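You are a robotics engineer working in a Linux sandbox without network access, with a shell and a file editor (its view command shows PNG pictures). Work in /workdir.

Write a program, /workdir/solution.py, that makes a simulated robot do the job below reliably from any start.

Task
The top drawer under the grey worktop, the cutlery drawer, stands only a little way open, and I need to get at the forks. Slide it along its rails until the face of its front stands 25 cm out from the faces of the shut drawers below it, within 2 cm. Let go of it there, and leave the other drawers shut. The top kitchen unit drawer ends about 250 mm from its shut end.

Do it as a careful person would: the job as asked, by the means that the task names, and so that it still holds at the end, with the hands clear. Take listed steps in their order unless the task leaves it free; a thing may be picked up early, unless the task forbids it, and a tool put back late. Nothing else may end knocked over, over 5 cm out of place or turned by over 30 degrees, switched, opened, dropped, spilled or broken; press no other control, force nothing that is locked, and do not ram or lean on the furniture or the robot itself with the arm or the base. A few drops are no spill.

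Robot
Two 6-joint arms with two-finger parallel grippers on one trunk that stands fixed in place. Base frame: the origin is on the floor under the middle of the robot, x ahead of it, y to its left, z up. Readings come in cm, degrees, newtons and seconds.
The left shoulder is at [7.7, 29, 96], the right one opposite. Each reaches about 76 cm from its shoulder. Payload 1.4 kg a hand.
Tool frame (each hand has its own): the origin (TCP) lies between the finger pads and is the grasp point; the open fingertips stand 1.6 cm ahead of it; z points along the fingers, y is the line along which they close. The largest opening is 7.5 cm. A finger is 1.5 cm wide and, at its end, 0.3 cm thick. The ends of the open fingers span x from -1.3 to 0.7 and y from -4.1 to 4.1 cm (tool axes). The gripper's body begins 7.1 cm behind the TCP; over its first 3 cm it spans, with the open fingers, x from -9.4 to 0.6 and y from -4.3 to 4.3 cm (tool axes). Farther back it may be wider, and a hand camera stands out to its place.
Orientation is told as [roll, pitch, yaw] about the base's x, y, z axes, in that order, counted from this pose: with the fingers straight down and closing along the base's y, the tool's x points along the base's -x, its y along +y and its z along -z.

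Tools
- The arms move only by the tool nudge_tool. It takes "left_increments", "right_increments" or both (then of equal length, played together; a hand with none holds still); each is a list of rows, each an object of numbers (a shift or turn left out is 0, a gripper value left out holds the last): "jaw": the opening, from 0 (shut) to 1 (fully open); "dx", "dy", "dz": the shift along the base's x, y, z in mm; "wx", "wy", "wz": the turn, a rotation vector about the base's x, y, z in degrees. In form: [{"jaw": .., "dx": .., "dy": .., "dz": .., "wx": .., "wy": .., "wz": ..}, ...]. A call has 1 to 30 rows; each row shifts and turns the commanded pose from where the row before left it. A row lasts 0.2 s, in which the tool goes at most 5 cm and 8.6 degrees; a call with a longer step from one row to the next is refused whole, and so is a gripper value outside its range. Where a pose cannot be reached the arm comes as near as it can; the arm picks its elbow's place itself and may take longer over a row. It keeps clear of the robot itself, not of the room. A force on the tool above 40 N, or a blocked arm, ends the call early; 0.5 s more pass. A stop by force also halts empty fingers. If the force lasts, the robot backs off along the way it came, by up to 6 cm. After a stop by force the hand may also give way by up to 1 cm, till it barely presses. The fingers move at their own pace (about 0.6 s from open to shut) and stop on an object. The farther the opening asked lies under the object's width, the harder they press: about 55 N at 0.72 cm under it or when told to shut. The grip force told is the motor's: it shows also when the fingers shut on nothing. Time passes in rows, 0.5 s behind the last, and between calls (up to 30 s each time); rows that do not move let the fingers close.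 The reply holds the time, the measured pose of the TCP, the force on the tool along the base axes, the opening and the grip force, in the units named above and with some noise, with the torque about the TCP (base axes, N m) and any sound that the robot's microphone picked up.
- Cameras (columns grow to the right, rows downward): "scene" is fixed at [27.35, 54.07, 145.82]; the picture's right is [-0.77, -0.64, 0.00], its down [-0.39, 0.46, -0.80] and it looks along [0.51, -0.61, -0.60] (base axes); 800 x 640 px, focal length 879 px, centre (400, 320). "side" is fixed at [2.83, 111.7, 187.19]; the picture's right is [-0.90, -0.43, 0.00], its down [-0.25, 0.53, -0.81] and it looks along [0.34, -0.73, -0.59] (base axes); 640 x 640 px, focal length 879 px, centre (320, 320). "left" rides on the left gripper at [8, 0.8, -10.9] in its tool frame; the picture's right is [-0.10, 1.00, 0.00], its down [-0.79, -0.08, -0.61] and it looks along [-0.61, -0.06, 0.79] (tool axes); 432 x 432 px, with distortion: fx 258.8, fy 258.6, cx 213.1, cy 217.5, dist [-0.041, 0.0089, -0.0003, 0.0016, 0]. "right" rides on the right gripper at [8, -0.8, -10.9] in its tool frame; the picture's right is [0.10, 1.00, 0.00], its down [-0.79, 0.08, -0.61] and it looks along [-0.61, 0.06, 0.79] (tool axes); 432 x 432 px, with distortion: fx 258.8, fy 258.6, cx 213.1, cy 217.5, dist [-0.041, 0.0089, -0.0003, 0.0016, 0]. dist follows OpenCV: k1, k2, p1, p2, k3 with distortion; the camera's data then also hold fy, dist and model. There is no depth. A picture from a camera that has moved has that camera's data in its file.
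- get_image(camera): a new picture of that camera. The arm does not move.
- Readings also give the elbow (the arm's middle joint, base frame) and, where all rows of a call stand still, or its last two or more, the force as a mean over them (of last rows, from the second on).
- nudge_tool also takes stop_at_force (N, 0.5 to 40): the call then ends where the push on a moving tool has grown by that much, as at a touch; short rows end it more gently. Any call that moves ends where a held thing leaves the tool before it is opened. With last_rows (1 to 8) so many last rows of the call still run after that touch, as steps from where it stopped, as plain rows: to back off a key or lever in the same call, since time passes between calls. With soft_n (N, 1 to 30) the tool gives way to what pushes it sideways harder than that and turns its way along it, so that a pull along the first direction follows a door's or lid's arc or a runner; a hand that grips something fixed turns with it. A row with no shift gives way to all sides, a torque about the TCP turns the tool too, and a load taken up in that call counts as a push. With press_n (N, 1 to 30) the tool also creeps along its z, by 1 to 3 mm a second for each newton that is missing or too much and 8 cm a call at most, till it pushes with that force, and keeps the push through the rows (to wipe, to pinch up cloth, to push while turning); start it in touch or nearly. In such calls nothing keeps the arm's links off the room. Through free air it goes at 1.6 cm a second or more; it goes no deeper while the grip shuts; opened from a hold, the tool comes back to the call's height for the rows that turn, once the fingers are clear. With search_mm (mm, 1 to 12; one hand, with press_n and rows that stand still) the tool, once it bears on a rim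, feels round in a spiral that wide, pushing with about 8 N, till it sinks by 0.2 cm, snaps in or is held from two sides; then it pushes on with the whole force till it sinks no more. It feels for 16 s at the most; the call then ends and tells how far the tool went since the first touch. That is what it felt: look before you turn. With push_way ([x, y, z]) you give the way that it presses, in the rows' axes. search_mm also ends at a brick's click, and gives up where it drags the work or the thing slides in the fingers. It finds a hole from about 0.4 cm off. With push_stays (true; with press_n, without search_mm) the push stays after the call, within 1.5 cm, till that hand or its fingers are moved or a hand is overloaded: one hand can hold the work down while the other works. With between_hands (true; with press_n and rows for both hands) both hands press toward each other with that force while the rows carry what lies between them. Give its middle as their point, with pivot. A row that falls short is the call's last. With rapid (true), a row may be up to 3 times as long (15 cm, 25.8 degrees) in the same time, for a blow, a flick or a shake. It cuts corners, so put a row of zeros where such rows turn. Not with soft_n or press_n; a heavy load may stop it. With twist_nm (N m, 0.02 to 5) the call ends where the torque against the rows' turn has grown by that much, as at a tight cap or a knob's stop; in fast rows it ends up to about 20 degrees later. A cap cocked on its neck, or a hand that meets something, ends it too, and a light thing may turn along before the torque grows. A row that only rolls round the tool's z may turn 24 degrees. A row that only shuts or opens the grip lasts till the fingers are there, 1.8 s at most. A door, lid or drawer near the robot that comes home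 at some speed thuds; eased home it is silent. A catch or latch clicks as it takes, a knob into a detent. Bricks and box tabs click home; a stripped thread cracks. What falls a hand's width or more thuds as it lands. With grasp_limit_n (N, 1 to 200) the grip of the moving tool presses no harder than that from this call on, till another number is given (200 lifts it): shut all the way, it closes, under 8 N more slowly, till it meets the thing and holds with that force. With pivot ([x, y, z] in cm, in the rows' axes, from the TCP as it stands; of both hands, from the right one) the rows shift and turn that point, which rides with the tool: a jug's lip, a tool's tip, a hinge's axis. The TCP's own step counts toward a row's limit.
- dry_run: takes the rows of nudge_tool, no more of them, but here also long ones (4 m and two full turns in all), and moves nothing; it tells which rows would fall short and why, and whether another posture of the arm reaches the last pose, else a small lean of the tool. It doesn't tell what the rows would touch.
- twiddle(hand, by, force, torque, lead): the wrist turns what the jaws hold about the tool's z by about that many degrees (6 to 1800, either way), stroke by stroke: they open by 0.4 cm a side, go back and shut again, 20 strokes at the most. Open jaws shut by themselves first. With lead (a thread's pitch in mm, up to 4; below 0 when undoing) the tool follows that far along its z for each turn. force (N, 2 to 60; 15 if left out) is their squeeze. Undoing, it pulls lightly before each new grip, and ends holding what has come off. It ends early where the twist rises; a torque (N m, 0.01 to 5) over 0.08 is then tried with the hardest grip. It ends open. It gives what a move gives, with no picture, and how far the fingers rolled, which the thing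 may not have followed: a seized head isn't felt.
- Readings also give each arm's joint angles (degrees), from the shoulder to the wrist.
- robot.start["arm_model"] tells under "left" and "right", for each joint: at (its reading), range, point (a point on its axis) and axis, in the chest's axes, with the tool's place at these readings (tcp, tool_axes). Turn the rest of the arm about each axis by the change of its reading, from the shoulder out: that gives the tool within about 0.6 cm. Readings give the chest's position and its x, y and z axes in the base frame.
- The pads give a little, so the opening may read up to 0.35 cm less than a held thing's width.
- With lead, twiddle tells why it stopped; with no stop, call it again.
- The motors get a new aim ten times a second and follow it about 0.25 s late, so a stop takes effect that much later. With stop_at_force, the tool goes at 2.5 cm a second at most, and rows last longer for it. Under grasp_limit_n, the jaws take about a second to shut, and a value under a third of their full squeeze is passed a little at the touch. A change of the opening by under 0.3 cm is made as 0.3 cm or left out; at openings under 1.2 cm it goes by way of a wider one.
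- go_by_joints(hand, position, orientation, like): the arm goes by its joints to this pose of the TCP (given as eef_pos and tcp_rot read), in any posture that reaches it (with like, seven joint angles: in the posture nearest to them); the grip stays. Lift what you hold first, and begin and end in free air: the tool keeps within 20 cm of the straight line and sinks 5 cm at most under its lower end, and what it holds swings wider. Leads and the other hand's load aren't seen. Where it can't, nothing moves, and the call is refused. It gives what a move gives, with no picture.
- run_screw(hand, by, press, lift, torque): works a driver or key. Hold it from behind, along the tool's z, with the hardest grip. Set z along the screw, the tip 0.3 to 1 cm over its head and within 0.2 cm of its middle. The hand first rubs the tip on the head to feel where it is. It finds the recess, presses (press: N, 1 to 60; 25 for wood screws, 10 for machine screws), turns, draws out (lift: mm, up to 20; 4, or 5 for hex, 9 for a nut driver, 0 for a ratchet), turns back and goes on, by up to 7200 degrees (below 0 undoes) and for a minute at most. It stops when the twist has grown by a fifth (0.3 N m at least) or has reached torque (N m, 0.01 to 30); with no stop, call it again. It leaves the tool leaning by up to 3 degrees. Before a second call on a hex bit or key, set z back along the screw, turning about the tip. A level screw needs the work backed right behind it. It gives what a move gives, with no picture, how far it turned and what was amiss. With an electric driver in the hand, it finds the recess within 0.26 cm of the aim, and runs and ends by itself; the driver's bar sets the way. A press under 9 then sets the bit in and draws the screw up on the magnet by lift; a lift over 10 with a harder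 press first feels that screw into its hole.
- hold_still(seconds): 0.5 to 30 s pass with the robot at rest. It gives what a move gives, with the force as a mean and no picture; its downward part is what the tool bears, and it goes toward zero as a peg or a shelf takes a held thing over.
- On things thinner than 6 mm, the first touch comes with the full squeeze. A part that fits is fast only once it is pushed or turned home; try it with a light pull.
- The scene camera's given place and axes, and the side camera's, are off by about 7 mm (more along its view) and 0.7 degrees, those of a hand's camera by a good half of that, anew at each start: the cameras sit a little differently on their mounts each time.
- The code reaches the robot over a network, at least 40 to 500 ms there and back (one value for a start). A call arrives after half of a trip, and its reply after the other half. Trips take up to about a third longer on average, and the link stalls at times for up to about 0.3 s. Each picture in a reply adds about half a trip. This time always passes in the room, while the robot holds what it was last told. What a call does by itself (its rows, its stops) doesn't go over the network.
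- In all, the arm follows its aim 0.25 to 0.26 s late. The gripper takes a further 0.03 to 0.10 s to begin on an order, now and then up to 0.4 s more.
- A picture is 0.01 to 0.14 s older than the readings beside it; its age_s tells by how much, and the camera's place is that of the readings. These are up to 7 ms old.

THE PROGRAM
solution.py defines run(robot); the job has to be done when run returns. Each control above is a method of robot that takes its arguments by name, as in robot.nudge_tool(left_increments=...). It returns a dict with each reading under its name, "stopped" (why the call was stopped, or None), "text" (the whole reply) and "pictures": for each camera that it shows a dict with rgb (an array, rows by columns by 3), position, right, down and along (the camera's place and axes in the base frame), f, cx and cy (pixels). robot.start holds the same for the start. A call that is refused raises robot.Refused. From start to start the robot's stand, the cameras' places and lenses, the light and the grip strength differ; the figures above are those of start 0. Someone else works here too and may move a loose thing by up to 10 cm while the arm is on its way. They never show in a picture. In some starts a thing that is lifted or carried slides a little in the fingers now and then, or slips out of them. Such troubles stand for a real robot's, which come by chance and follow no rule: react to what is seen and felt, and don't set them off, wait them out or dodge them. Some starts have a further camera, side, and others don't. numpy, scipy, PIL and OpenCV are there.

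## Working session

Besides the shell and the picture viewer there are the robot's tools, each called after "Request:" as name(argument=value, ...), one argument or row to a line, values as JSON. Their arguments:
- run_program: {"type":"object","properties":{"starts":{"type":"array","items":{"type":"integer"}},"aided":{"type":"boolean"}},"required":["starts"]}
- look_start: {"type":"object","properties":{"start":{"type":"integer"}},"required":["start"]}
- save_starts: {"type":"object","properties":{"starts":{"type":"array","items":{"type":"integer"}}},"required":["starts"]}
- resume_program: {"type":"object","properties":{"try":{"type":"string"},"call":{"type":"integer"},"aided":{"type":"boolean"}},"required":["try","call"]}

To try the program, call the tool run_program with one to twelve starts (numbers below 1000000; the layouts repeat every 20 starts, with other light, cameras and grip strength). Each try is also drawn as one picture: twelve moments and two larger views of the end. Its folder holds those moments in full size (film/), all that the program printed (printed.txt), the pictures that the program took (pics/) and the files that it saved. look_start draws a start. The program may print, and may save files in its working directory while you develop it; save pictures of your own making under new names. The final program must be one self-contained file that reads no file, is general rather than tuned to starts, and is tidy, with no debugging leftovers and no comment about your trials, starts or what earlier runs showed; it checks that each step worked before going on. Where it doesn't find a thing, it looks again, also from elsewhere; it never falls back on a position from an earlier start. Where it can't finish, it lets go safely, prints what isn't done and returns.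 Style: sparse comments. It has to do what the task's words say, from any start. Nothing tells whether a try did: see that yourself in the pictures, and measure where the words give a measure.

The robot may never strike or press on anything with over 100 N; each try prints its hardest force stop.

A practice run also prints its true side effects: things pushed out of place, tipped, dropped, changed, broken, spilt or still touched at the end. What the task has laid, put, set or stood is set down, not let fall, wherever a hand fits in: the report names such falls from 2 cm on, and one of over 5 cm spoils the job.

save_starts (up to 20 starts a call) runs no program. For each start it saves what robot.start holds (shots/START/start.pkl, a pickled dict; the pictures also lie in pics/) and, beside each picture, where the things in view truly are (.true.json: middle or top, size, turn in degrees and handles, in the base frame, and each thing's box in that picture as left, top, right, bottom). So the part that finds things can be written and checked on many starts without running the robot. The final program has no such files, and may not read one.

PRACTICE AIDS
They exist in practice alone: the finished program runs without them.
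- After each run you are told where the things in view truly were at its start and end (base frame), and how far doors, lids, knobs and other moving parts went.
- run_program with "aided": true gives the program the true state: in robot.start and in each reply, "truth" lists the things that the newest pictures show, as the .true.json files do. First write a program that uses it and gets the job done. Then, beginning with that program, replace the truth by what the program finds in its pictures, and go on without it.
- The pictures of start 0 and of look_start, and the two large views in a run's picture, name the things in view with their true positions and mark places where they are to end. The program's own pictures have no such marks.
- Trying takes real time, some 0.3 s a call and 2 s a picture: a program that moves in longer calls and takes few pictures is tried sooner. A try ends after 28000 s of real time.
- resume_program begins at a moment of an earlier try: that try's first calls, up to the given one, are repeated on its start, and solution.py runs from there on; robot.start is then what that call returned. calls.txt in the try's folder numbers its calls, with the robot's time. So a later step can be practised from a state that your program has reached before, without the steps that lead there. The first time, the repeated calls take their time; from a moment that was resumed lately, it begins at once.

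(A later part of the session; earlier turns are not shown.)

View /workdir/dev/sc0.png

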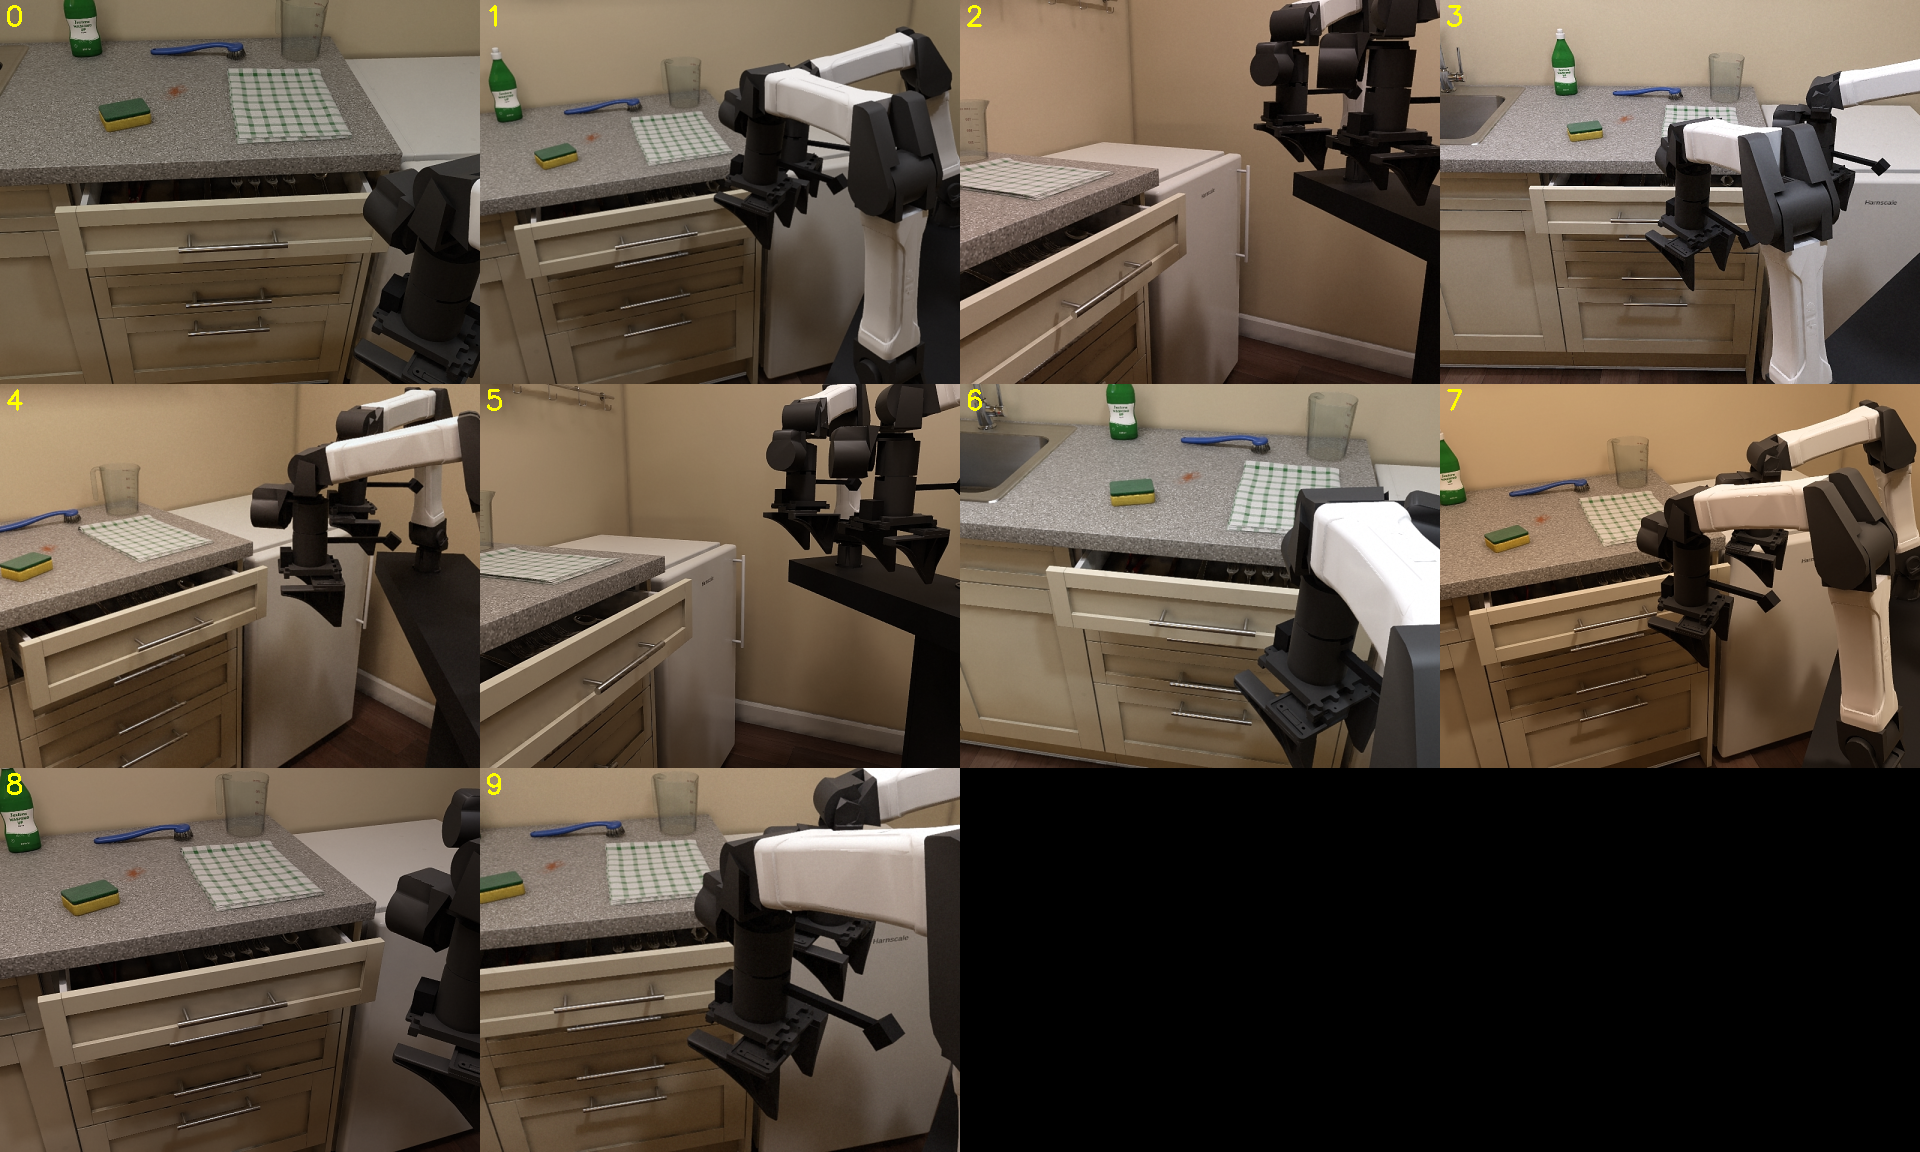

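View /workdir/dev/sc1.png

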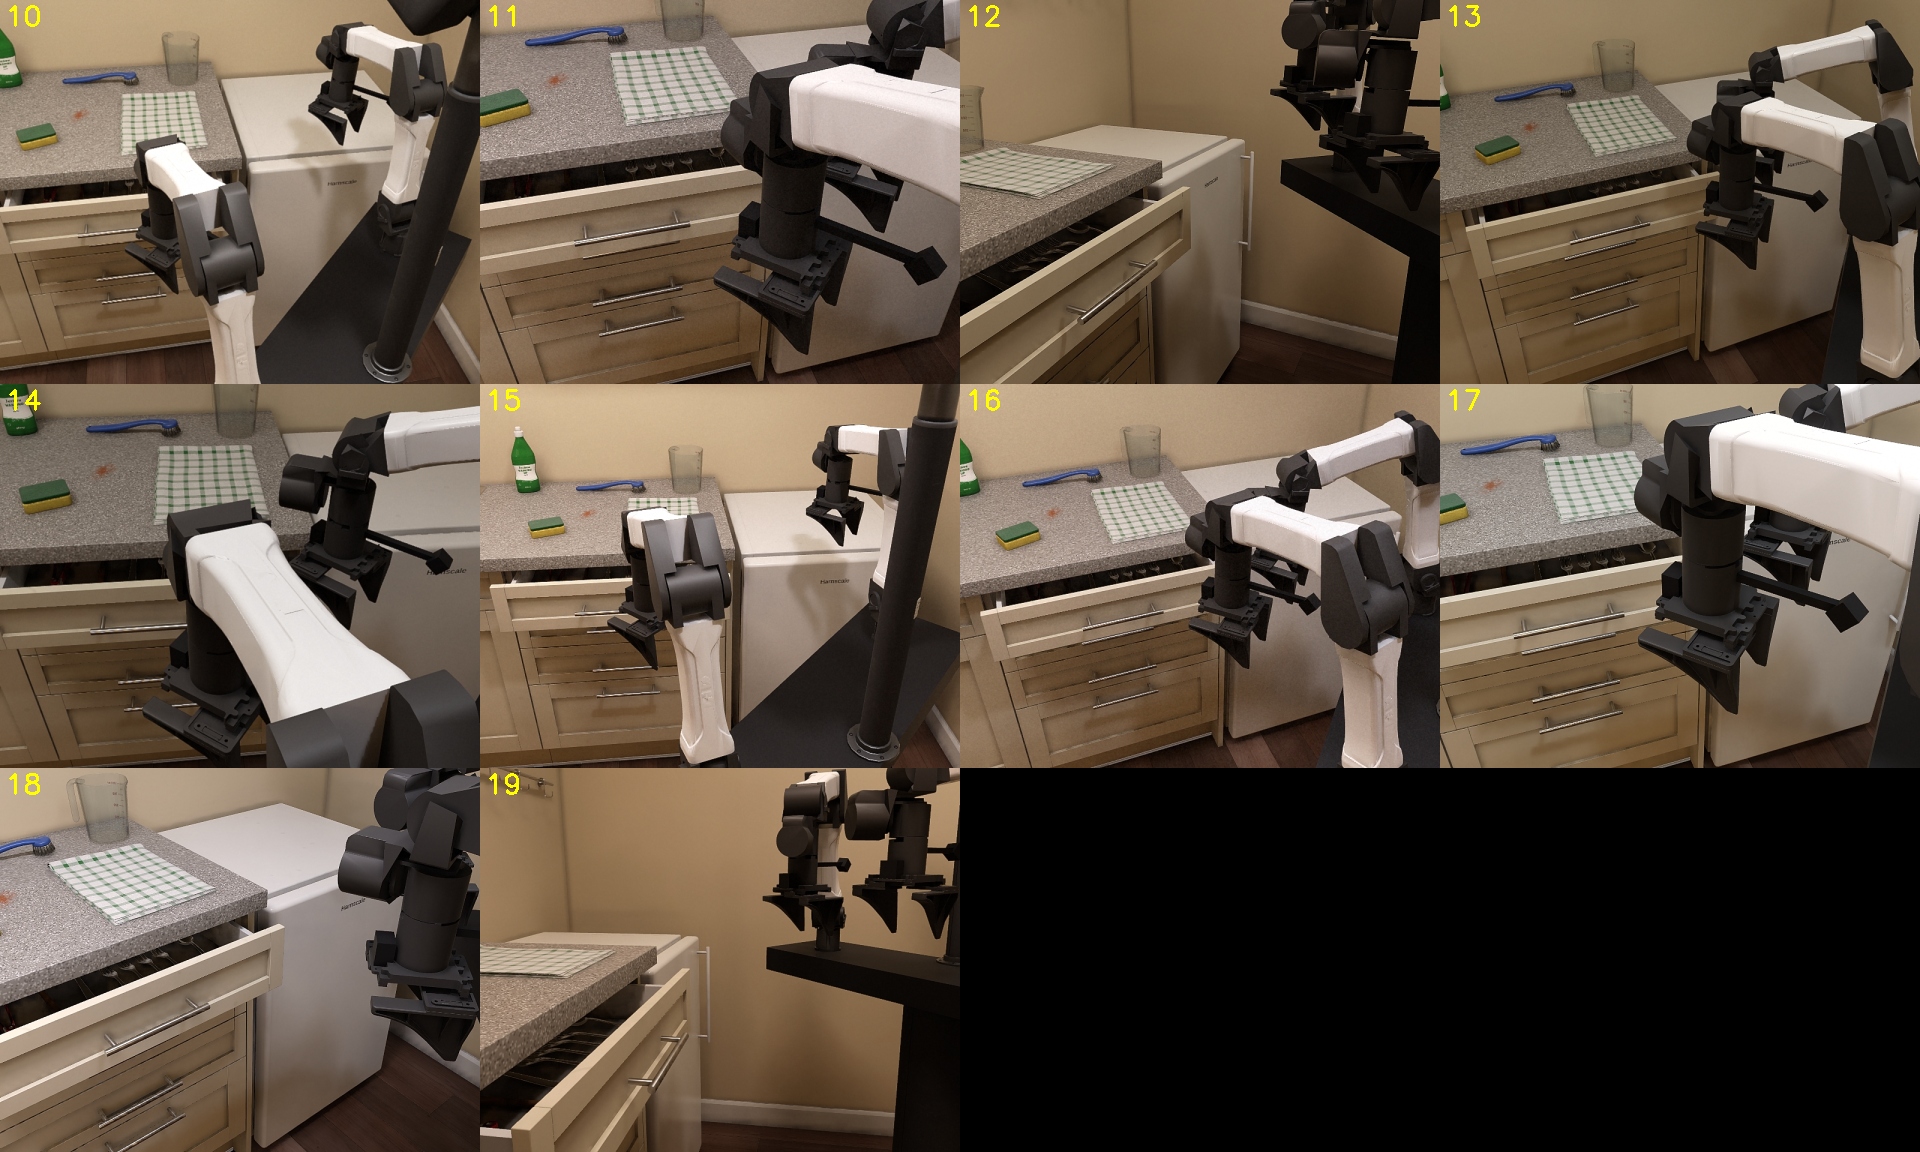

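View /workdir/dev/sd0.png

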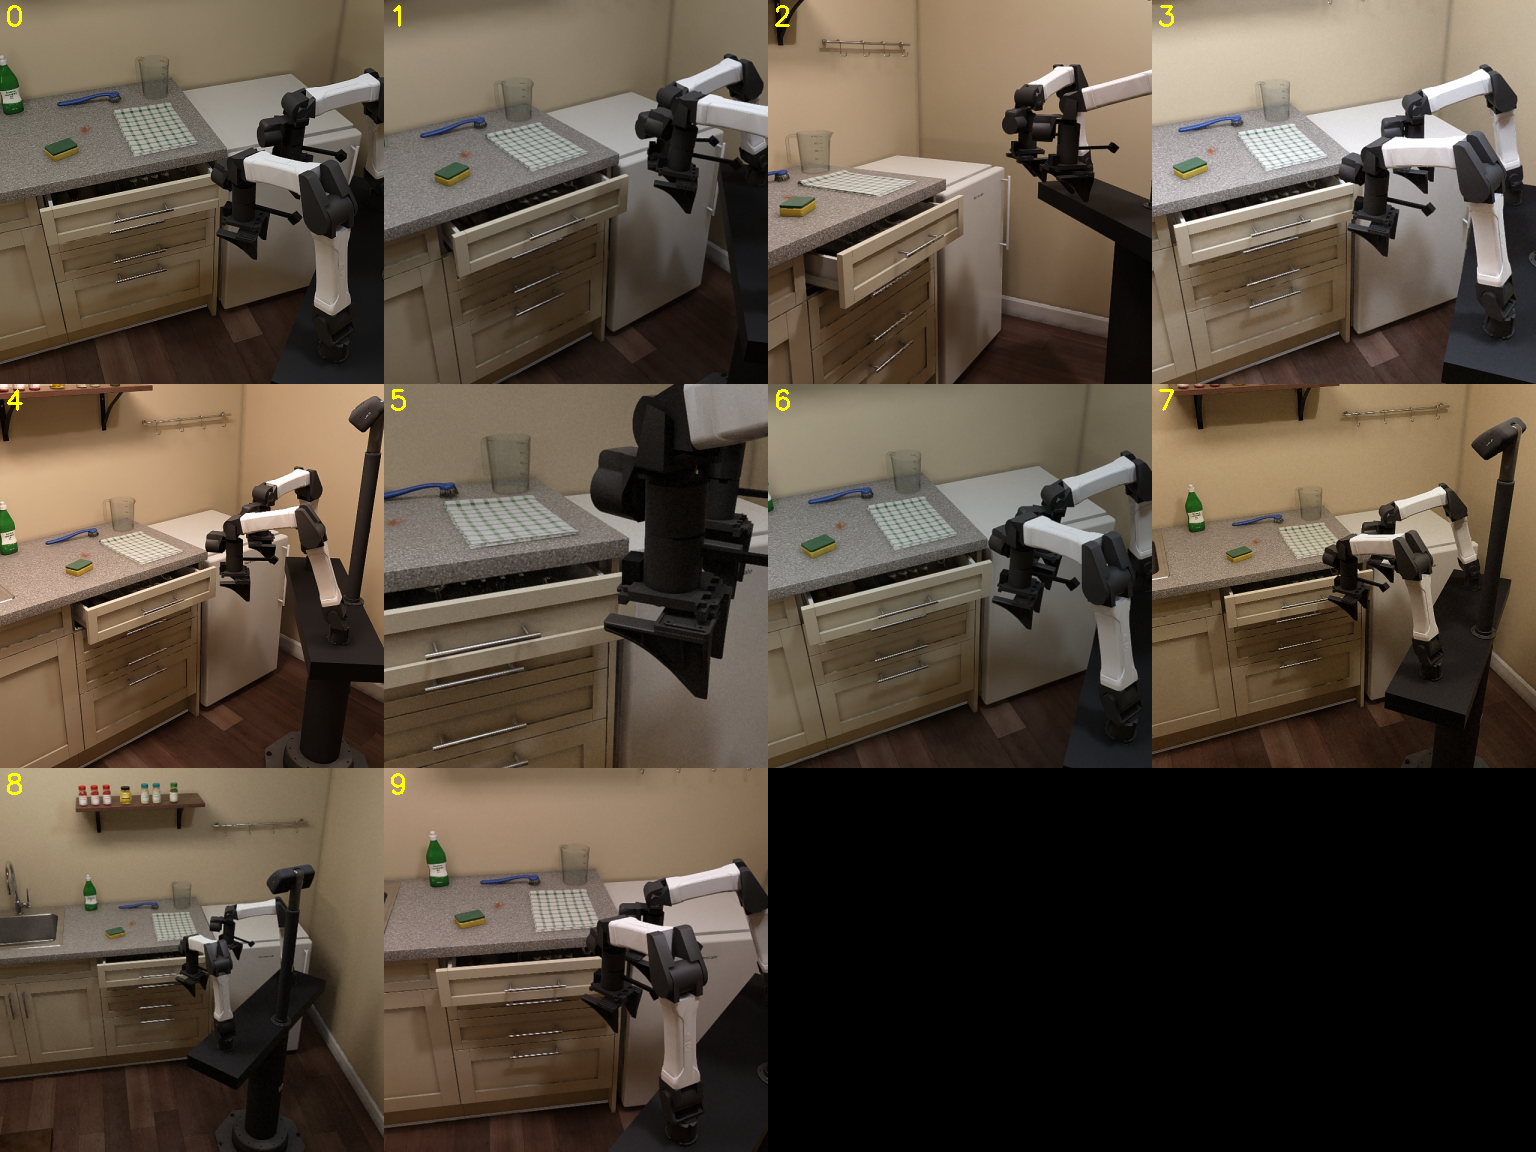

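```bash
cd /workdir; python3 -c "
import pickle,json,numpy as np
np.set_printoptions(precision=3,suppress=True)
for i in range(20):
    s=pickle.load(open(f'shots/{i}/start.pkl','rb'))
    p=s['pictures']['side']
    print(i,p['position'],p['along'],p['f'],s['left_tcp_rot'],s['right_tcp_rot'],s['chest position'],s['pictures']['left']['f'],s['pictures']['left']['dist'])
"
```

```text
0 [  2.83 111.7  187.19] [ 0.344 -0.729 -0.591] 879.2 [-0.4, 0.2, 0.0] [0.4, 0.1, 0.2] [-0.01, 0.01, 96.0] 258.8 [-0.041  0.009 -0.     0.002  0.   ]
1 [ 38.93 130.38 168.72] [ 0.133 -0.86  -0.492] 879.2 [0.1, 0.1, 0.1] [0.3, 0.1, 0.2] [-0.01, 0.0, 95.99] 258.8 [-0.041  0.009 -0.     0.002  0.   ]
2 [103.71 134.3  131.92] [-0.285 -0.925 -0.252] 879.2 [-0.5, 0.0, -0.2] [0.0, -0.3, 0.3] [-0.02, 0.01, 95.98] 258.8 [-0.041  0.009 -0.     0.002  0.   ]
3 [ 12.71 125.54 172.47] [ 0.265 -0.826 -0.498] 879.2 [0.3, -0.1, 0.0] [0.7, -0.1, 0.0] [0.0, 0.01, 95.99] 258.8 [-0.041  0.009 -0.     0.002  0.   ]
4 [ 43.42 181.85 173.92] [ 0.061 -0.914 -0.401] 879.2 [-0.5, -0.2, 0.0] [0.5, 0.0, 0.1] [0.01, 0.02, 95.99] 258.8 [-0.041  0.009 -0.     0.002  0.   ]
5 [ 24.6   62.07 126.16] [ 0.348 -0.854 -0.387] 879.2 [-0.5, 0.0, -0.2] [0.0, 0.8, 0.3] [-0.01, 0.01, 96.0] 258.8 [-0.041  0.009 -0.     0.002  0.   ]
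6 [ 12.31 116.56 182.  ] [ 0.29  -0.773 -0.565] 879.2 [-0.6, -0.1, -0.2] [0.3, 0.1, 0.4] [0.02, 0.01, 96.01] 258.8 [-0.041  0.009 -0.     0.002  0.   ]
7 [-22.13 160.1  191.83] [ 0.359 -0.802 -0.477] 879.2 [0.4, -0.1, -0.1] [-0.2, -0.4, 0.2] [0.01, -0.0, 96.01] 258.8 [-0.041  0.009 -0.     0.002  0.   ]
8 [-81.48 179.42 231.08] [ 0.493 -0.707 -0.508] 879.2 [-0.4, 0.0, -0.2] [0.3, 0.1, -0.1] [-0.0, -0.01, 96.0] 258.8 [-0.041  0.009 -0.     0.002  0.   ]
9 [-21.77 106.44 176.24] [ 0.504 -0.693 -0.516] 879.2 [0.1, -0.5, -0.1] [0.0, -0.3, 0.3] [-0.02, 0.01, 96.01] 258.8 [-0.041  0.009 -0.     0.002  0.   ]
10 [-53.99 122.81 223.58] [ 0.452 -0.647 -0.614] 879.2 [-0.5, -0.1, -0.2] [-0.7, -0.1, -0.3] [0.0, 0.02, 95.99] 258.8 [-0.041  0.009 -0.     0.002  0.   ]
11 [ 42.78 125.49 171.31] [ 0.132 -0.851 -0.509] 879.2 [-0.2, -0.4, -0.1] [0.2, 0.1, 0.1] [-0.01, 0.0, 95.99] 258.8 [-0.041  0.009 -0.     0.002  0.   ]
12 [102.   133.13 137.76] [-0.261 -0.919 -0.297] 879.2 [-0.1, 0.3, -0.1] [0.5, 0.0, 0.1] [-0.0, 0.01, 96.0] 258.8 [-0.041  0.009 -0.     0.002  0.   ]
13 [ -7.82 155.1  205.5 ] [ 0.302 -0.786 -0.54 ] 879.2 [-0.6, 0.0, -0.3] [0.5, -0.1, 0.2] [0.0, -0.01, 96.0] 258.8 [-0.041  0.009 -0.     0.002  0.   ]
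14 [ 69.72  64.84 124.77] [-0.207 -0.889 -0.408] 647.6 [-0.5, 0.1, -0.2] [0.5, 0.0, 0.1] [-0.01, -0.01, 95.97] 258.8 [-0.041  0.009 -0.     0.002  0.   ]
15 [-74.5  128.38 198.6 ] [ 0.547 -0.683 -0.483] 879.2 [-0.4, 0.0, -0.1] [-0.6, 0.0, -0.3] [-0.0, 0.0, 95.99] 258.8 [-0.041  0.009 -0.     0.002  0.   ]
16 [-23.27 146.65 209.17] [ 0.389 -0.738 -0.552] 879.2 [0.2, -0.4, -0.2] [0.1, 0.7, 0.3] [-0.01, -0.0, 95.99] 258.8 [-0.041  0.009 -0.     0.002  0.   ]
17 [-11.4  110.61 176.08] [ 0.432 -0.742 -0.513] 879.2 [-0.4, 0.1, 0.0] [0.0, 0.9, 0.1] [-0.01, 0.01, 96.0] 258.8 [-0.041  0.009 -0.     0.002  0.   ]
18 [ 44.3  125.92 174.14] [ 0.091 -0.848 -0.523] 879.2 [-0.5, -0.1, -0.2] [0.0, -0.4, 0.2] [-0.02, -0.01, 96.0] 258.8 [-0.041  0.009 -0.     0.002  0.   ]
19 [ 92.62 137.68 128.25] [-0.215 -0.95  -0.228] 879.2 [-0.5, 0.1, -0.2] [0.6, 0.1, 0.1] [-0.0, -0.0, 96.0] 258.8 [-0.041  0.009 -0.     0.002  0.   ]
```

```bash
cd /workdir; cat > dev/kin.py <<'EOF'
import pickle, numpy as np
from scipy.spatial.transform import Rotation as Rot
from scipy.optimize import least_squares
np.set_printoptions(precision=2,suppress=True,linewidth=150)
S=pickle.load(open('/workdir/shots/0/start.pkl','rb'))
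def fk(q,hand='left',pts=False):
    m=S['arm_model'][hand]
    R=np.eye(3);t=np.zeros(3);P=[]
    for i in range(7):
        a=np.array(m['axis'][i]);p=np.array(m['point'][i])
        P.append(R@p+t+[0,0,96])
        if np.linalg.norm(a)<.5: continue
        r=Rot.from_rotvec(a/np.linalg.norm(a)*np.radians(q[i]-m['at'][i])).as_matrix()
        t=R@(p-r@p)+t;R=R@r
    out=(R@np.array(m['tcp'])+t+[0,0,96], R@np.array(m['tool_axes']).T)
    return out+(P,) if pts else out
def ik(p,R,hand='left',q0=None):
    m=S['arm_model'][hand];idx=[0,1,3,4,5,6]
    rg=np.array(m['range'])[idx]
    def full(x):
        q=np.zeros(7);q[idx]=x;return q
    def res(x):
        pp,RR=fk(full(x),hand)
        return np.r_[pp-p,Rot.from_matrix(RR@R.T).as_rotvec()*20]
    x0=np.array(m['at'] if q0 is None else q0)[idx]
    r=least_squares(res,np.clip(x0,rg[:,0]+.1,rg[:,1]-.1),bounds=(rg[:,0],rg[:,1]))
    return full(r.x),np.linalg.norm(r.fun)
def tool(yaw,pitch,roll):
    # fingers along heading yaw, pitch below level; roll 0: camera beneath
    y,p=np.radians([yaw,pitch])
    z=np.array([np.cos(y)*np.cos(p),np.sin(y)*np.cos(p),-np.sin(p)])
    yy=np.array([-np.sin(y),np.cos(y),0]);x=np.cross(yy,z)
    return np.c_[x,yy,z]@Rot.from_euler('z',roll,degrees=True).as_matrix()
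if __name__=='__main__':
    n=np.array([-.7071,.7071,0]);u=np.array([.7071,.7071,0])
    for h in ([73.6,-1.3,79.6],[70.1,-4.9,79.6],[66.5,-1.3,79.6]):
      for off in (0,-4):
        for yaw in (-45,-35):
          for pitch in (0,10,20,30,45):
            q,e=ik(np.array(h)+off*u,tool(yaw,pitch,90))
            print(h,off,yaw,pitch,q,round(e,2))
EOF
python3 dev/kin.py
```

```text
[73.6, -1.3, 79.6] 0 -45 0 [ 23.26  98.23   0.    35.55 -43.78  68.26 -90.01] 0.0
[73.6, -1.3, 79.6] 0 -45 10 [ 23.36  89.31   0.    44.03 -32.59  68.7  -93.95] 0.0
[73.6, -1.3, 79.6] 0 -45 20 [ 23.63  85.4    0.    42.05 -16.09  69.97 -97.63] 0.0
[73.6, -1.3, 79.6] 0 -45 30 [  24.06   88.69    0.     26.04    7.     71.97 -100.84] 0.0
[73.6, -1.3, 79.6] 0 -45 45 [  24.97   90.7     0.     13.76   27.86   76.01 -104.12] 2.5
[73.6, -1.3, 79.6] 0 -35 0 [ 26.26  98.12   0.    35.78 -43.9   81.26 -90.  ] 0.0
[73.6, -1.3, 79.6] 0 -35 10 [ 26.29  89.4    0.    44.03 -33.31  81.43 -91.53] 0.0
[73.6, -1.3, 79.6] 0 -35 20 [ 26.41  85.59   0.    41.97 -17.36  81.93 -92.96] 0.0
[73.6, -1.3, 79.6] 0 -35 30 [ 26.58  89.11   0.    25.54   5.62  82.72 -94.24] 0.0
[73.6, -1.3, 79.6] 0 -35 45 [ 26.8   90.85   0.    13.76  26.23  83.69 -96.16] 2.59
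[73.6, -1.3, 79.6] -4 -45 0 [ 27.06  92.93   0.    47.45 -50.38  72.07 -90.01] 0.0
[73.6, -1.3, 79.6] -4 -45 10 [ 27.14  85.03   0.    53.67 -38.2   72.43 -93.21] 0.0
[73.6, -1.3, 79.6] -4 -45 20 [ 27.37  80.71   0.    52.32 -22.12  73.47 -96.21] 0.0
[73.6, -1.3, 79.6] -4 -45 30 [ 27.74  80.76   0.    42.68  -2.28  75.11 -98.84] 0.0
[73.6, -1.3, 79.6] -4 -45 45 [  28.48   90.15    0.     13.76   29.61   78.33 -101.78] 1.48
[73.6, -1.3, 79.6] -4 -35 0 [ 30.12  93.51   0.    46.12 -49.63  85.12 -90.  ] 0.0
[73.6, -1.3, 79.6] -4 -35 10 [ 30.14  85.65   0.    52.42 -38.04  85.22 -90.85] 0.0
[73.6, -1.3, 79.6] -4 -35 20 [ 30.21  81.46   0.    50.95 -22.34  85.5  -91.65] 0.0
[73.6, -1.3, 79.6] -4 -35 30 [ 30.31  81.84   0.    40.7   -2.45  85.94 -92.36] 0.0
[73.6, -1.3, 79.6] -4 -35 45 [ 30.39  90.35   0.    13.76  28.01  86.3  -93.64] 1.69
[70.1, -4.9, 79.6] 0 -45 0 [ 28.08  92.2    0.    49.13 -51.33  73.08 -90.01] 0.0
[70.1, -4.9, 79.6] 0 -45 10 [ 28.16  84.4    0.    55.13 -39.09  73.42 -93.01] 0.0
[70.1, -4.9, 79.6] 0 -45 20 [ 28.38  80.02   0.    53.85 -23.07  74.41 -95.84] 0.0
[70.1, -4.9, 79.6] 0 -45 30 [ 28.73  79.82   0.    44.68  -3.48  75.96 -98.31] 0.0
[70.1, -4.9, 79.6] 0 -45 45 [  29.42   90.06    0.     13.76   29.89   78.97 -101.12] 1.3
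[70.1, -4.9, 79.6] 0 -35 0 [ 31.15  92.92   0.    47.48 -50.4   86.15 -90.  ] 0.0
[70.1, -4.9, 79.6] 0 -35 10 [ 31.16  85.13   0.    53.6  -38.71  86.22 -90.67] 0.0
[70.1, -4.9, 79.6] 0 -35 20 [ 31.22  80.89   0.    52.19 -23.04  86.45 -91.3 ] 0.0
[70.1, -4.9, 79.6] 0 -35 30 [ 31.29  81.04   0.    42.39  -3.37  86.79 -91.86] 0.0
[70.1, -4.9, 79.6] 0 -35 45 [ 31.34  90.27   0.    13.76  28.3   86.98 -92.97] 1.55
[70.1, -4.9, 79.6] -4 -45 0 [ 32.09  89.44   0.    55.64 -55.08  77.09 -90.  ] 0.0
[70.1, -4.9, 79.6] -4 -45 10 [ 32.15  81.9    0.    60.97 -42.61  77.35 -92.27] 0.0
[70.1, -4.9, 79.6] -4 -45 20 [ 32.32  77.31   0.    59.93 -26.79  78.1  -94.41] 0.0
[70.1, -4.9, 79.6] -4 -45 30 [ 32.59  76.3    0.    52.23  -7.94  79.28 -96.28] 0.0
[70.1, -4.9, 79.6] -4 -45 45 [ 33.12  89.63   0.    13.76  31.24  81.56 -98.5 ] 0.54
[70.1, -4.9, 79.6] -4 -35 0 [ 35.18  90.56   0.    52.97 -53.53  90.18 -90.  ] 0.0
[70.1, -4.9, 79.6] -4 -35 10 [ 35.18  83.01   0.    58.49 -41.49  90.18 -89.97] 0.0
[70.1, -4.9, 79.6] -4 -35 20 [ 35.18  78.56   0.    57.32 -25.88  90.17 -89.94] 0.0
[70.1, -4.9, 79.6] -4 -35 30 [ 35.17  77.91   0.    48.98  -6.89  90.15 -89.92] 0.0
[70.1, -4.9, 79.6] -4 -35 45 [ 35.08  89.9    0.    13.76  29.7   89.75 -90.25] 0.91
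[66.5, -1.3, 79.6] 0 -45 0 [ 26.42  82.15   0.    74.06 -66.21  71.42 -90.01] 0.0
[66.5, -1.3, 79.6] 0 -45 10 [ 26.51  74.66   0.    78.45 -52.57  71.8  -93.33] 0.0
[66.5, -1.3, 79.6] 0 -45 20 [ 26.77  69.31   0.    78.03 -36.36  72.91 -96.43] 0.0
[66.5, -1.3, 79.6] 0 -45 30 [ 27.18  66.63   0.    72.82 -18.21  74.64 -99.13] 0.0
[66.5, -1.3, 79.6] 0 -45 45 [  28.02   69.48    0.     54.08   12.72   78.08 -102.19] 0.0
[66.5, -1.3, 79.6] 0 -35 0 [ 29.78  82.39   0.    73.42 -65.81  84.78 -90.  ] 0.0
[66.5, -1.3, 79.6] 0 -35 10 [ 29.81  75.02   0.    77.76 -52.73  84.89 -90.91] 0.0
[66.5, -1.3, 79.6] 0 -35 20 [ 29.88  69.77   0.    77.28 -36.97  85.19 -91.76] 0.0
[66.5, -1.3, 79.6] 0 -35 30 [ 30.    67.19   0.    71.95 -19.04  85.67 -92.51] 0.0
[66.5, -1.3, 79.6] 0 -35 45 [ 30.23  70.43   0.    52.39  12.28  86.63 -93.38] 0.0
[66.5, -1.3, 79.6] -4 -45 0 [ 30.78  80.52   0.    78.55 -69.07  75.78 -90.01] 0.0
[66.5, -1.3, 79.6] -4 -45 10 [ 30.85  73.02   0.    82.79 -55.5   76.07 -92.51] 0.0
[66.5, -1.3, 79.6] -4 -45 20 [ 31.06  67.5    0.    82.48 -39.42  76.92 -94.86] 0.0
[66.5, -1.3, 79.6] -4 -45 30 [ 31.39  64.51   0.    77.64 -21.43  78.24 -96.91] 0.0
[66.5, -1.3, 79.6] -4 -45 45 [ 32.04  66.36   0.    60.58   8.81  80.88 -99.25] 0.0
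[66.5, -1.3, 79.6] -4 -35 0 [ 34.19  81.05   0.    77.06 -68.11  89.19 -90.  ] 0.0
[66.5, -1.3, 79.6] -4 -35 10 [ 34.19  73.65   0.    81.29 -54.94  89.21 -90.14] 0.0
[66.5, -1.3, 79.6] -4 -35 20 [ 34.21  68.24   0.    80.92 -39.15  89.26 -90.28] 0.0
[66.5, -1.3, 79.6] -4 -35 30 [ 34.22  65.4    0.    75.91 -21.3   89.33 -90.39] 0.0
[66.5, -1.3, 79.6] -4 -35 45 [ 34.26  67.7    0.    58.     9.31  89.48 -90.53] 0.0
```

```bash
cd /workdir; cat > dev/common.py <<'EOF'
import pickle
import numpy as np
from scipy.spatial.transform import Rotation as Rot
np.set_printoptions(precision=2,suppress=True,linewidth=150)
DOWN = np.diag([-1.0, 1.0, -1.0])
def tool(yaw,pitch,roll):
    y,p=np.radians([yaw,pitch])
    z=np.array([np.cos(y)*np.cos(p),np.sin(y)*np.cos(p),-np.sin(p)])
    yy=np.array([-np.sin(y),np.cos(y),0]);x=np.cross(yy,z)
    return np.c_[x,yy,z]@Rot.from_euler('z',roll,degrees=True).as_matrix()
def pose(r,hand='left'):
    return np.array(r[hand+'_eef_pos']),Rot.from_euler('xyz',r[hand+'_tcp_rot'],degrees=True).as_matrix()@DOWN
class Arm:
    def __init__(s,robot,hand='left'):
        s.robot=robot;s.hand=hand;s.r=robot.start;s.p,s.R=pose(s.r,hand);s.log=[]
    def go(s,p,R=None,step=3.0,jaw=None,measured=False,**kw):
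        p0,R0=pose(s.r,s.hand) if measured else (s.p,s.R)
        R=R0 if R is None else R
        d=np.array(p)-p0;w=np.degrees(Rot.from_matrix(R@R0.T).as_rotvec())
        n=int(max(1,np.ceil(np.linalg.norm(d)/step),np.ceil(np.linalg.norm(w)/7)))
        row=dict(zip(('dx','dy','dz','wx','wy','wz'),map(float,np.r_[d*10/n,w/n])))
        if jaw is not None: row['jaw']=jaw
        while n>0:
            s.r=s.robot.nudge_tool(**{s.hand+'_increments':[row]*min(n,30)},**kw);n-=30
        s.p,s.R=np.array(p,float),R
        pm,Rm=pose(s.r,s.hand)
        print('go',s.p,'err',pm-s.p,np.degrees(Rot.from_matrix(Rm@R.T).as_rotvec()),'F',s.r[s.hand+'_wrist_force'],'w',s.r[s.hand+'_width'],s.r['stopped'],list(s.r.get('pictures',{})),s.r['time'])
        return s.r
EOF
cat dev/common.py > solution.py; cat >> solution.py <<'EOF'
def run(robot):
    a=Arm(robot)
    print(robot.start['truth'])
    out=[]
    views=[((42,24,92),(-45,55,0)),((52,30,80),(-55,45,0)),((48,14,72),(-35,35,0)),((48,20,85),(-35,30,90)),((48,20,85),(-55,30,-90))]
    for p,o in views:
        r=a.go(p,tool(*o))
        if not out: print(r['text'])
        g=robot.get_image(camera='left')
        if not out: print(g['text'],list(g))
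        out.append(g)
    pickle.dump(out,open('views.pkl','wb'))
EOF
```

```text
(no output)
```

Request:
run_program(
  starts=[0],
  aided=true,
)

```text
start 0: the program ran to its end; ended at 15 s after 10 calls; force stops 0; side effects: none; picture: runs/002_start0/film.png
truly, at the start (base frame, cm): top kitchen unit drawer middle [90.9, -18.6, 77.8], slid to 12.0 (shut 0.0, open 47.5)
truly, at the end (base frame, cm): top kitchen unit drawer middle [90.9, -18.6, 77.8], slid to 12.0 (shut 0.0, open 47.5)
truly, parts that move: top kitchen unit drawer slides from 0 (shut) to 475 (open) mm: 120 at the start, 120 to 120 on the way, 120 at the end
[{'name': 'top kitchen unit drawer', 'centre': [90.9, -18.6, 77.8], 'handles': [[73.6, -1.3, 79.6]], 'moves': 'slides', 'axis': [-0.71, 0.71, 0.0], 'now': 12.0, 'shut_open': [0.0, 47.5]}]
go [42. 24. 92.] err [-0.01 -0.03  0.43] [ 0.25 -0.67  0.36] F [-3.5, -1.4, 1.0] w 7.5 None [] 2.4
time: 2.4
left_eef_pos: [41.99, 23.97, 92.43]
left_tcp_rot: [0.8, -35.3, -45.1]
left_wrist_force: [-3.5, -1.4, 1.0]
left_ft_torque: [0.07, 0.04, 0.11]
left_width: 7.5
left_grip_force: 0.1
left_joint angles: [3.5, 4.2, 0.0, 116.3, 31.0, 68.1, -35.7]
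left_elbow: [9.89, 29.82, 122.29]
right_eef_pos: [25.85, -8.45, 101.09]
right_tcp_rot: [0.4, 0.1, 0.2]
right_wrist_force: [-0.6, -1.2, 0.3]
right_ft_torque: [-0.01, 0.0, -0.01]
right_width: 7.5
right_grip_force: 0.0
right_joint angles: [41.5, 11.7, 0.0, 84.6, 83.5, 89.6, 41.3]
right_elbow: [11.5, -25.09, 121.9]
left joints allow a turn about the tool's z of: [80.0, -160.0]
chest position: [-0.01, 0.01, 96.0]
chest axes: [[1.0, 0.0, 0.0], [0.0, 1.0, 0.0], [0.0, 0.0, 1.0]]
taken ['stopped', 'text', 'taken', 'truth', 'pictures']
go [52. 30. 80.] err [-0.37 -0.02 -0.02] [0.2  0.23 0.03] F [-6.4, -2.0, 1.1] w 7.5 None [] 4.2
go [48. 14. 72.] err [ 0.29 -0.1   0.37] [-0.1  -0.54 -0.47] F [0.1, -0.3, 2.2] w 7.5 None [] 6.3
go [48. 20. 85.] err [ 0.09 -0.11 -0.27] [-0.11  0.2  -0.  ] F [2.3, -1.3, 1.0] w 7.5 None [] 9.5
go [48. 20. 85.] err [0.19 0.02 0.32] [ 0.68 -0.62 -0.1 ] F [1.5, -0.5, 1.9] w 7.5 None [] 15.2
```

```bash
cd /workdir; ls -R runs/002_start0 | head -40; cat runs/002_start0/calls.txt | cut -c1-150; python3 -c "
import pickle,cv2,numpy as np
v=pickle.load(open('runs/002_start0/views.pkl','rb'))
ims=[g['pictures']['left']['rgb'][...,::-1] for g in v]
ims.append(np.zeros_like(ims[0]))
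cv2.imwrite('dev/v.png',np.vstack([np.hstack(ims[:3]),np.hstack(ims[3:])]))
print(v[0]['truth'], v[0]['taken'])
"
```

```text
runs/002_start0:
calls.txt
film
film.png
pics
printed.txt
solution.py
views.pkl

runs/002_start0/film:
00_0s.png
01_0s.png
02_6s.png
03_6s.png
04_6s.png
05_6s.png
06_15s.png
07_15s.png
08_15s.png
09_15s.png
10_15s.png
11_15s.png

runs/002_start0/pics:
000_left.json
000_left.png
000_right.json
000_right.png
000_scene.json
000_scene.png
000_side.json
000_side.png
002_left.json
002_left.png
004_left.json
004_left.png
007_left.json
007_left.png
009_left.json
009_left.png
1 2.4 s nudge_tool
2 2.4 s get_image
3 4.2 s nudge_tool
4 4.3 s get_image
5 6.3 s nudge_tool
6 6.3 s get_image
7 9.5 s nudge_tool
8 9.6 s get_image
9 15.2 s nudge_tool
10 15.2 s get_image
[{'name': 'top kitchen unit drawer', 'centre': [90.9, -18.6, 77.8], 'handles': [[73.6, -1.3, 79.6]], 'moves': 'slides', 'axis': [-0.71, 0.71, 0.0], 'now': 12.0, 'shut_open': [0.0, 47.5]}] 
```

View /workdir/dev/v.png

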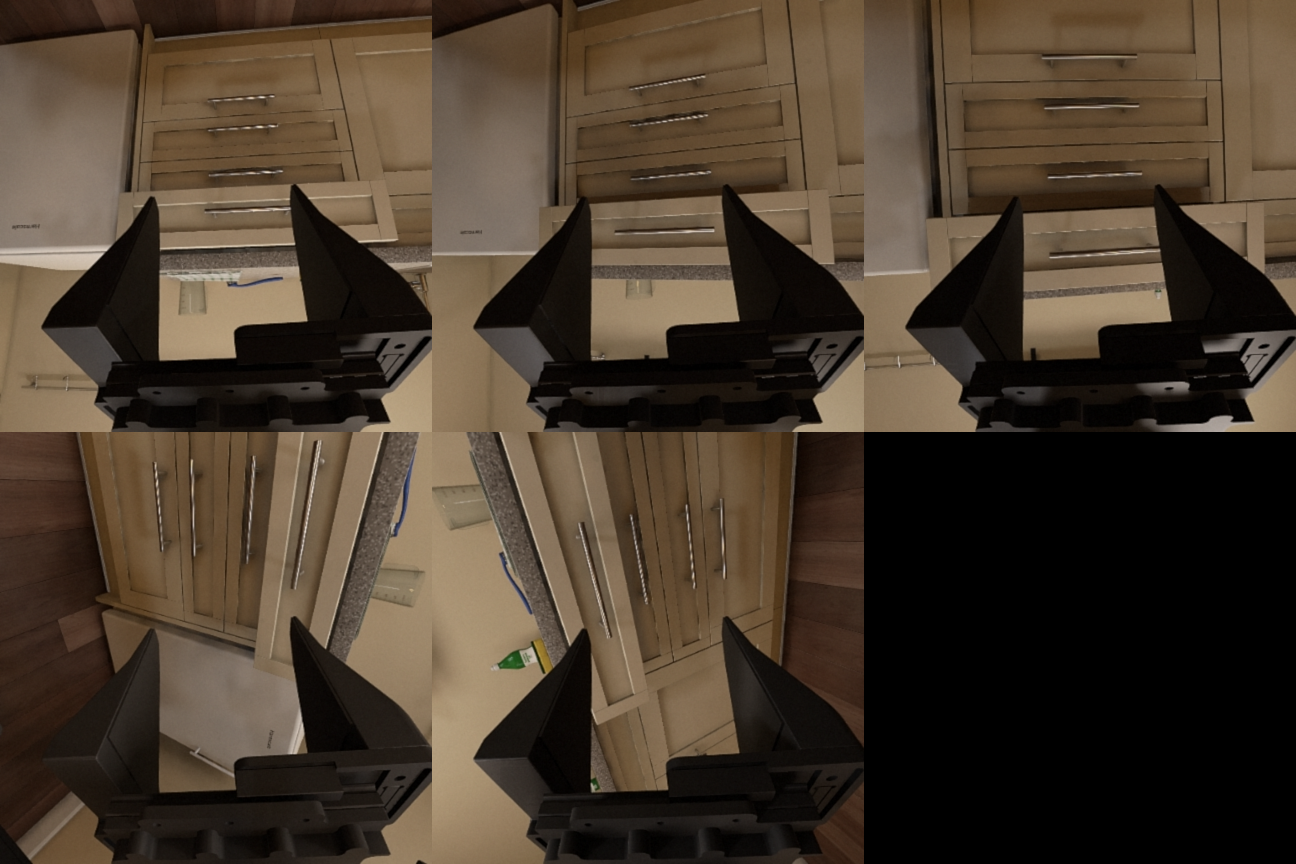

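```bash
cd /workdir; cat > dev/cam.py <<'EOF'
import numpy as np, cv2
def KD(p):
    return np.array([[p['f'],0,p['cx']],[0,p.get('fy',p['f']),p['cy']],[0,0,1.]]),np.array(p.get('dist',np.zeros(5)),float)
def RR(p): 
    u,_,v=np.linalg.svd(np.array([p['right'],p['down'],p['along']]));return u@v
def proj(p,X):
    K,D=KD(p)
    return cv2.projectPoints(((np.atleast_2d(X)-p['position'])@RR(p).T).astype(float),np.zeros(3),np.zeros(3),K,D)[0][:,0]
EOF
python3 -c "
import sys;sys.path.insert(0,'dev')
from cam import *
import pickle
v=pickle.load(open('runs/002_start0/views.pkl','rb'))
h=np.array([73.6,-1.3,79.6]);u=np.array([.7071,.7071,0])
ims=[]
for g in v:
    p=g['pictures']['left']
    print(p['position'],proj(p,[h-9.5*u,h,h+9.5*u]).round(1).tolist())
    im=cv2.resize(p['rgb'][...,::-1],None,fx=3,fy=3,interpolation=cv2.INTER_CUBIC)
    for q in proj(p,[h-9.5*u,h,h+9.5*u]): cv2.circle(im,tuple(((q+.5)*3).astype(int)),3,(0,0,255),-1)
    ims.append(im)
cv2.imwrite('dev/v.png',np.hstack([ims[3][:700,350:1100],ims[4][:700,300:1000]]))
"
```

```text
[33.28 33.42 96.64] [[200.2, 215.6], [244.2, 211.7], [288.8, 207.8]]
[44.53 41.28 82.08] [[182.1, 242.5], [227.1, 238.9], [276.0, 234.9]]
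[37.65 22.25 71.95] [[184.6, 252.7], [241.7, 246.8], [296.0, 240.9]]
[45.19 31.56 90.83] [[286.2, 158.7], [293.9, 97.8], [303.1, 22.6]]
[35.87 23.35 90.02] [[135.2, 90.6], [153.8, 150.7], [169.3, 200.3]]
```

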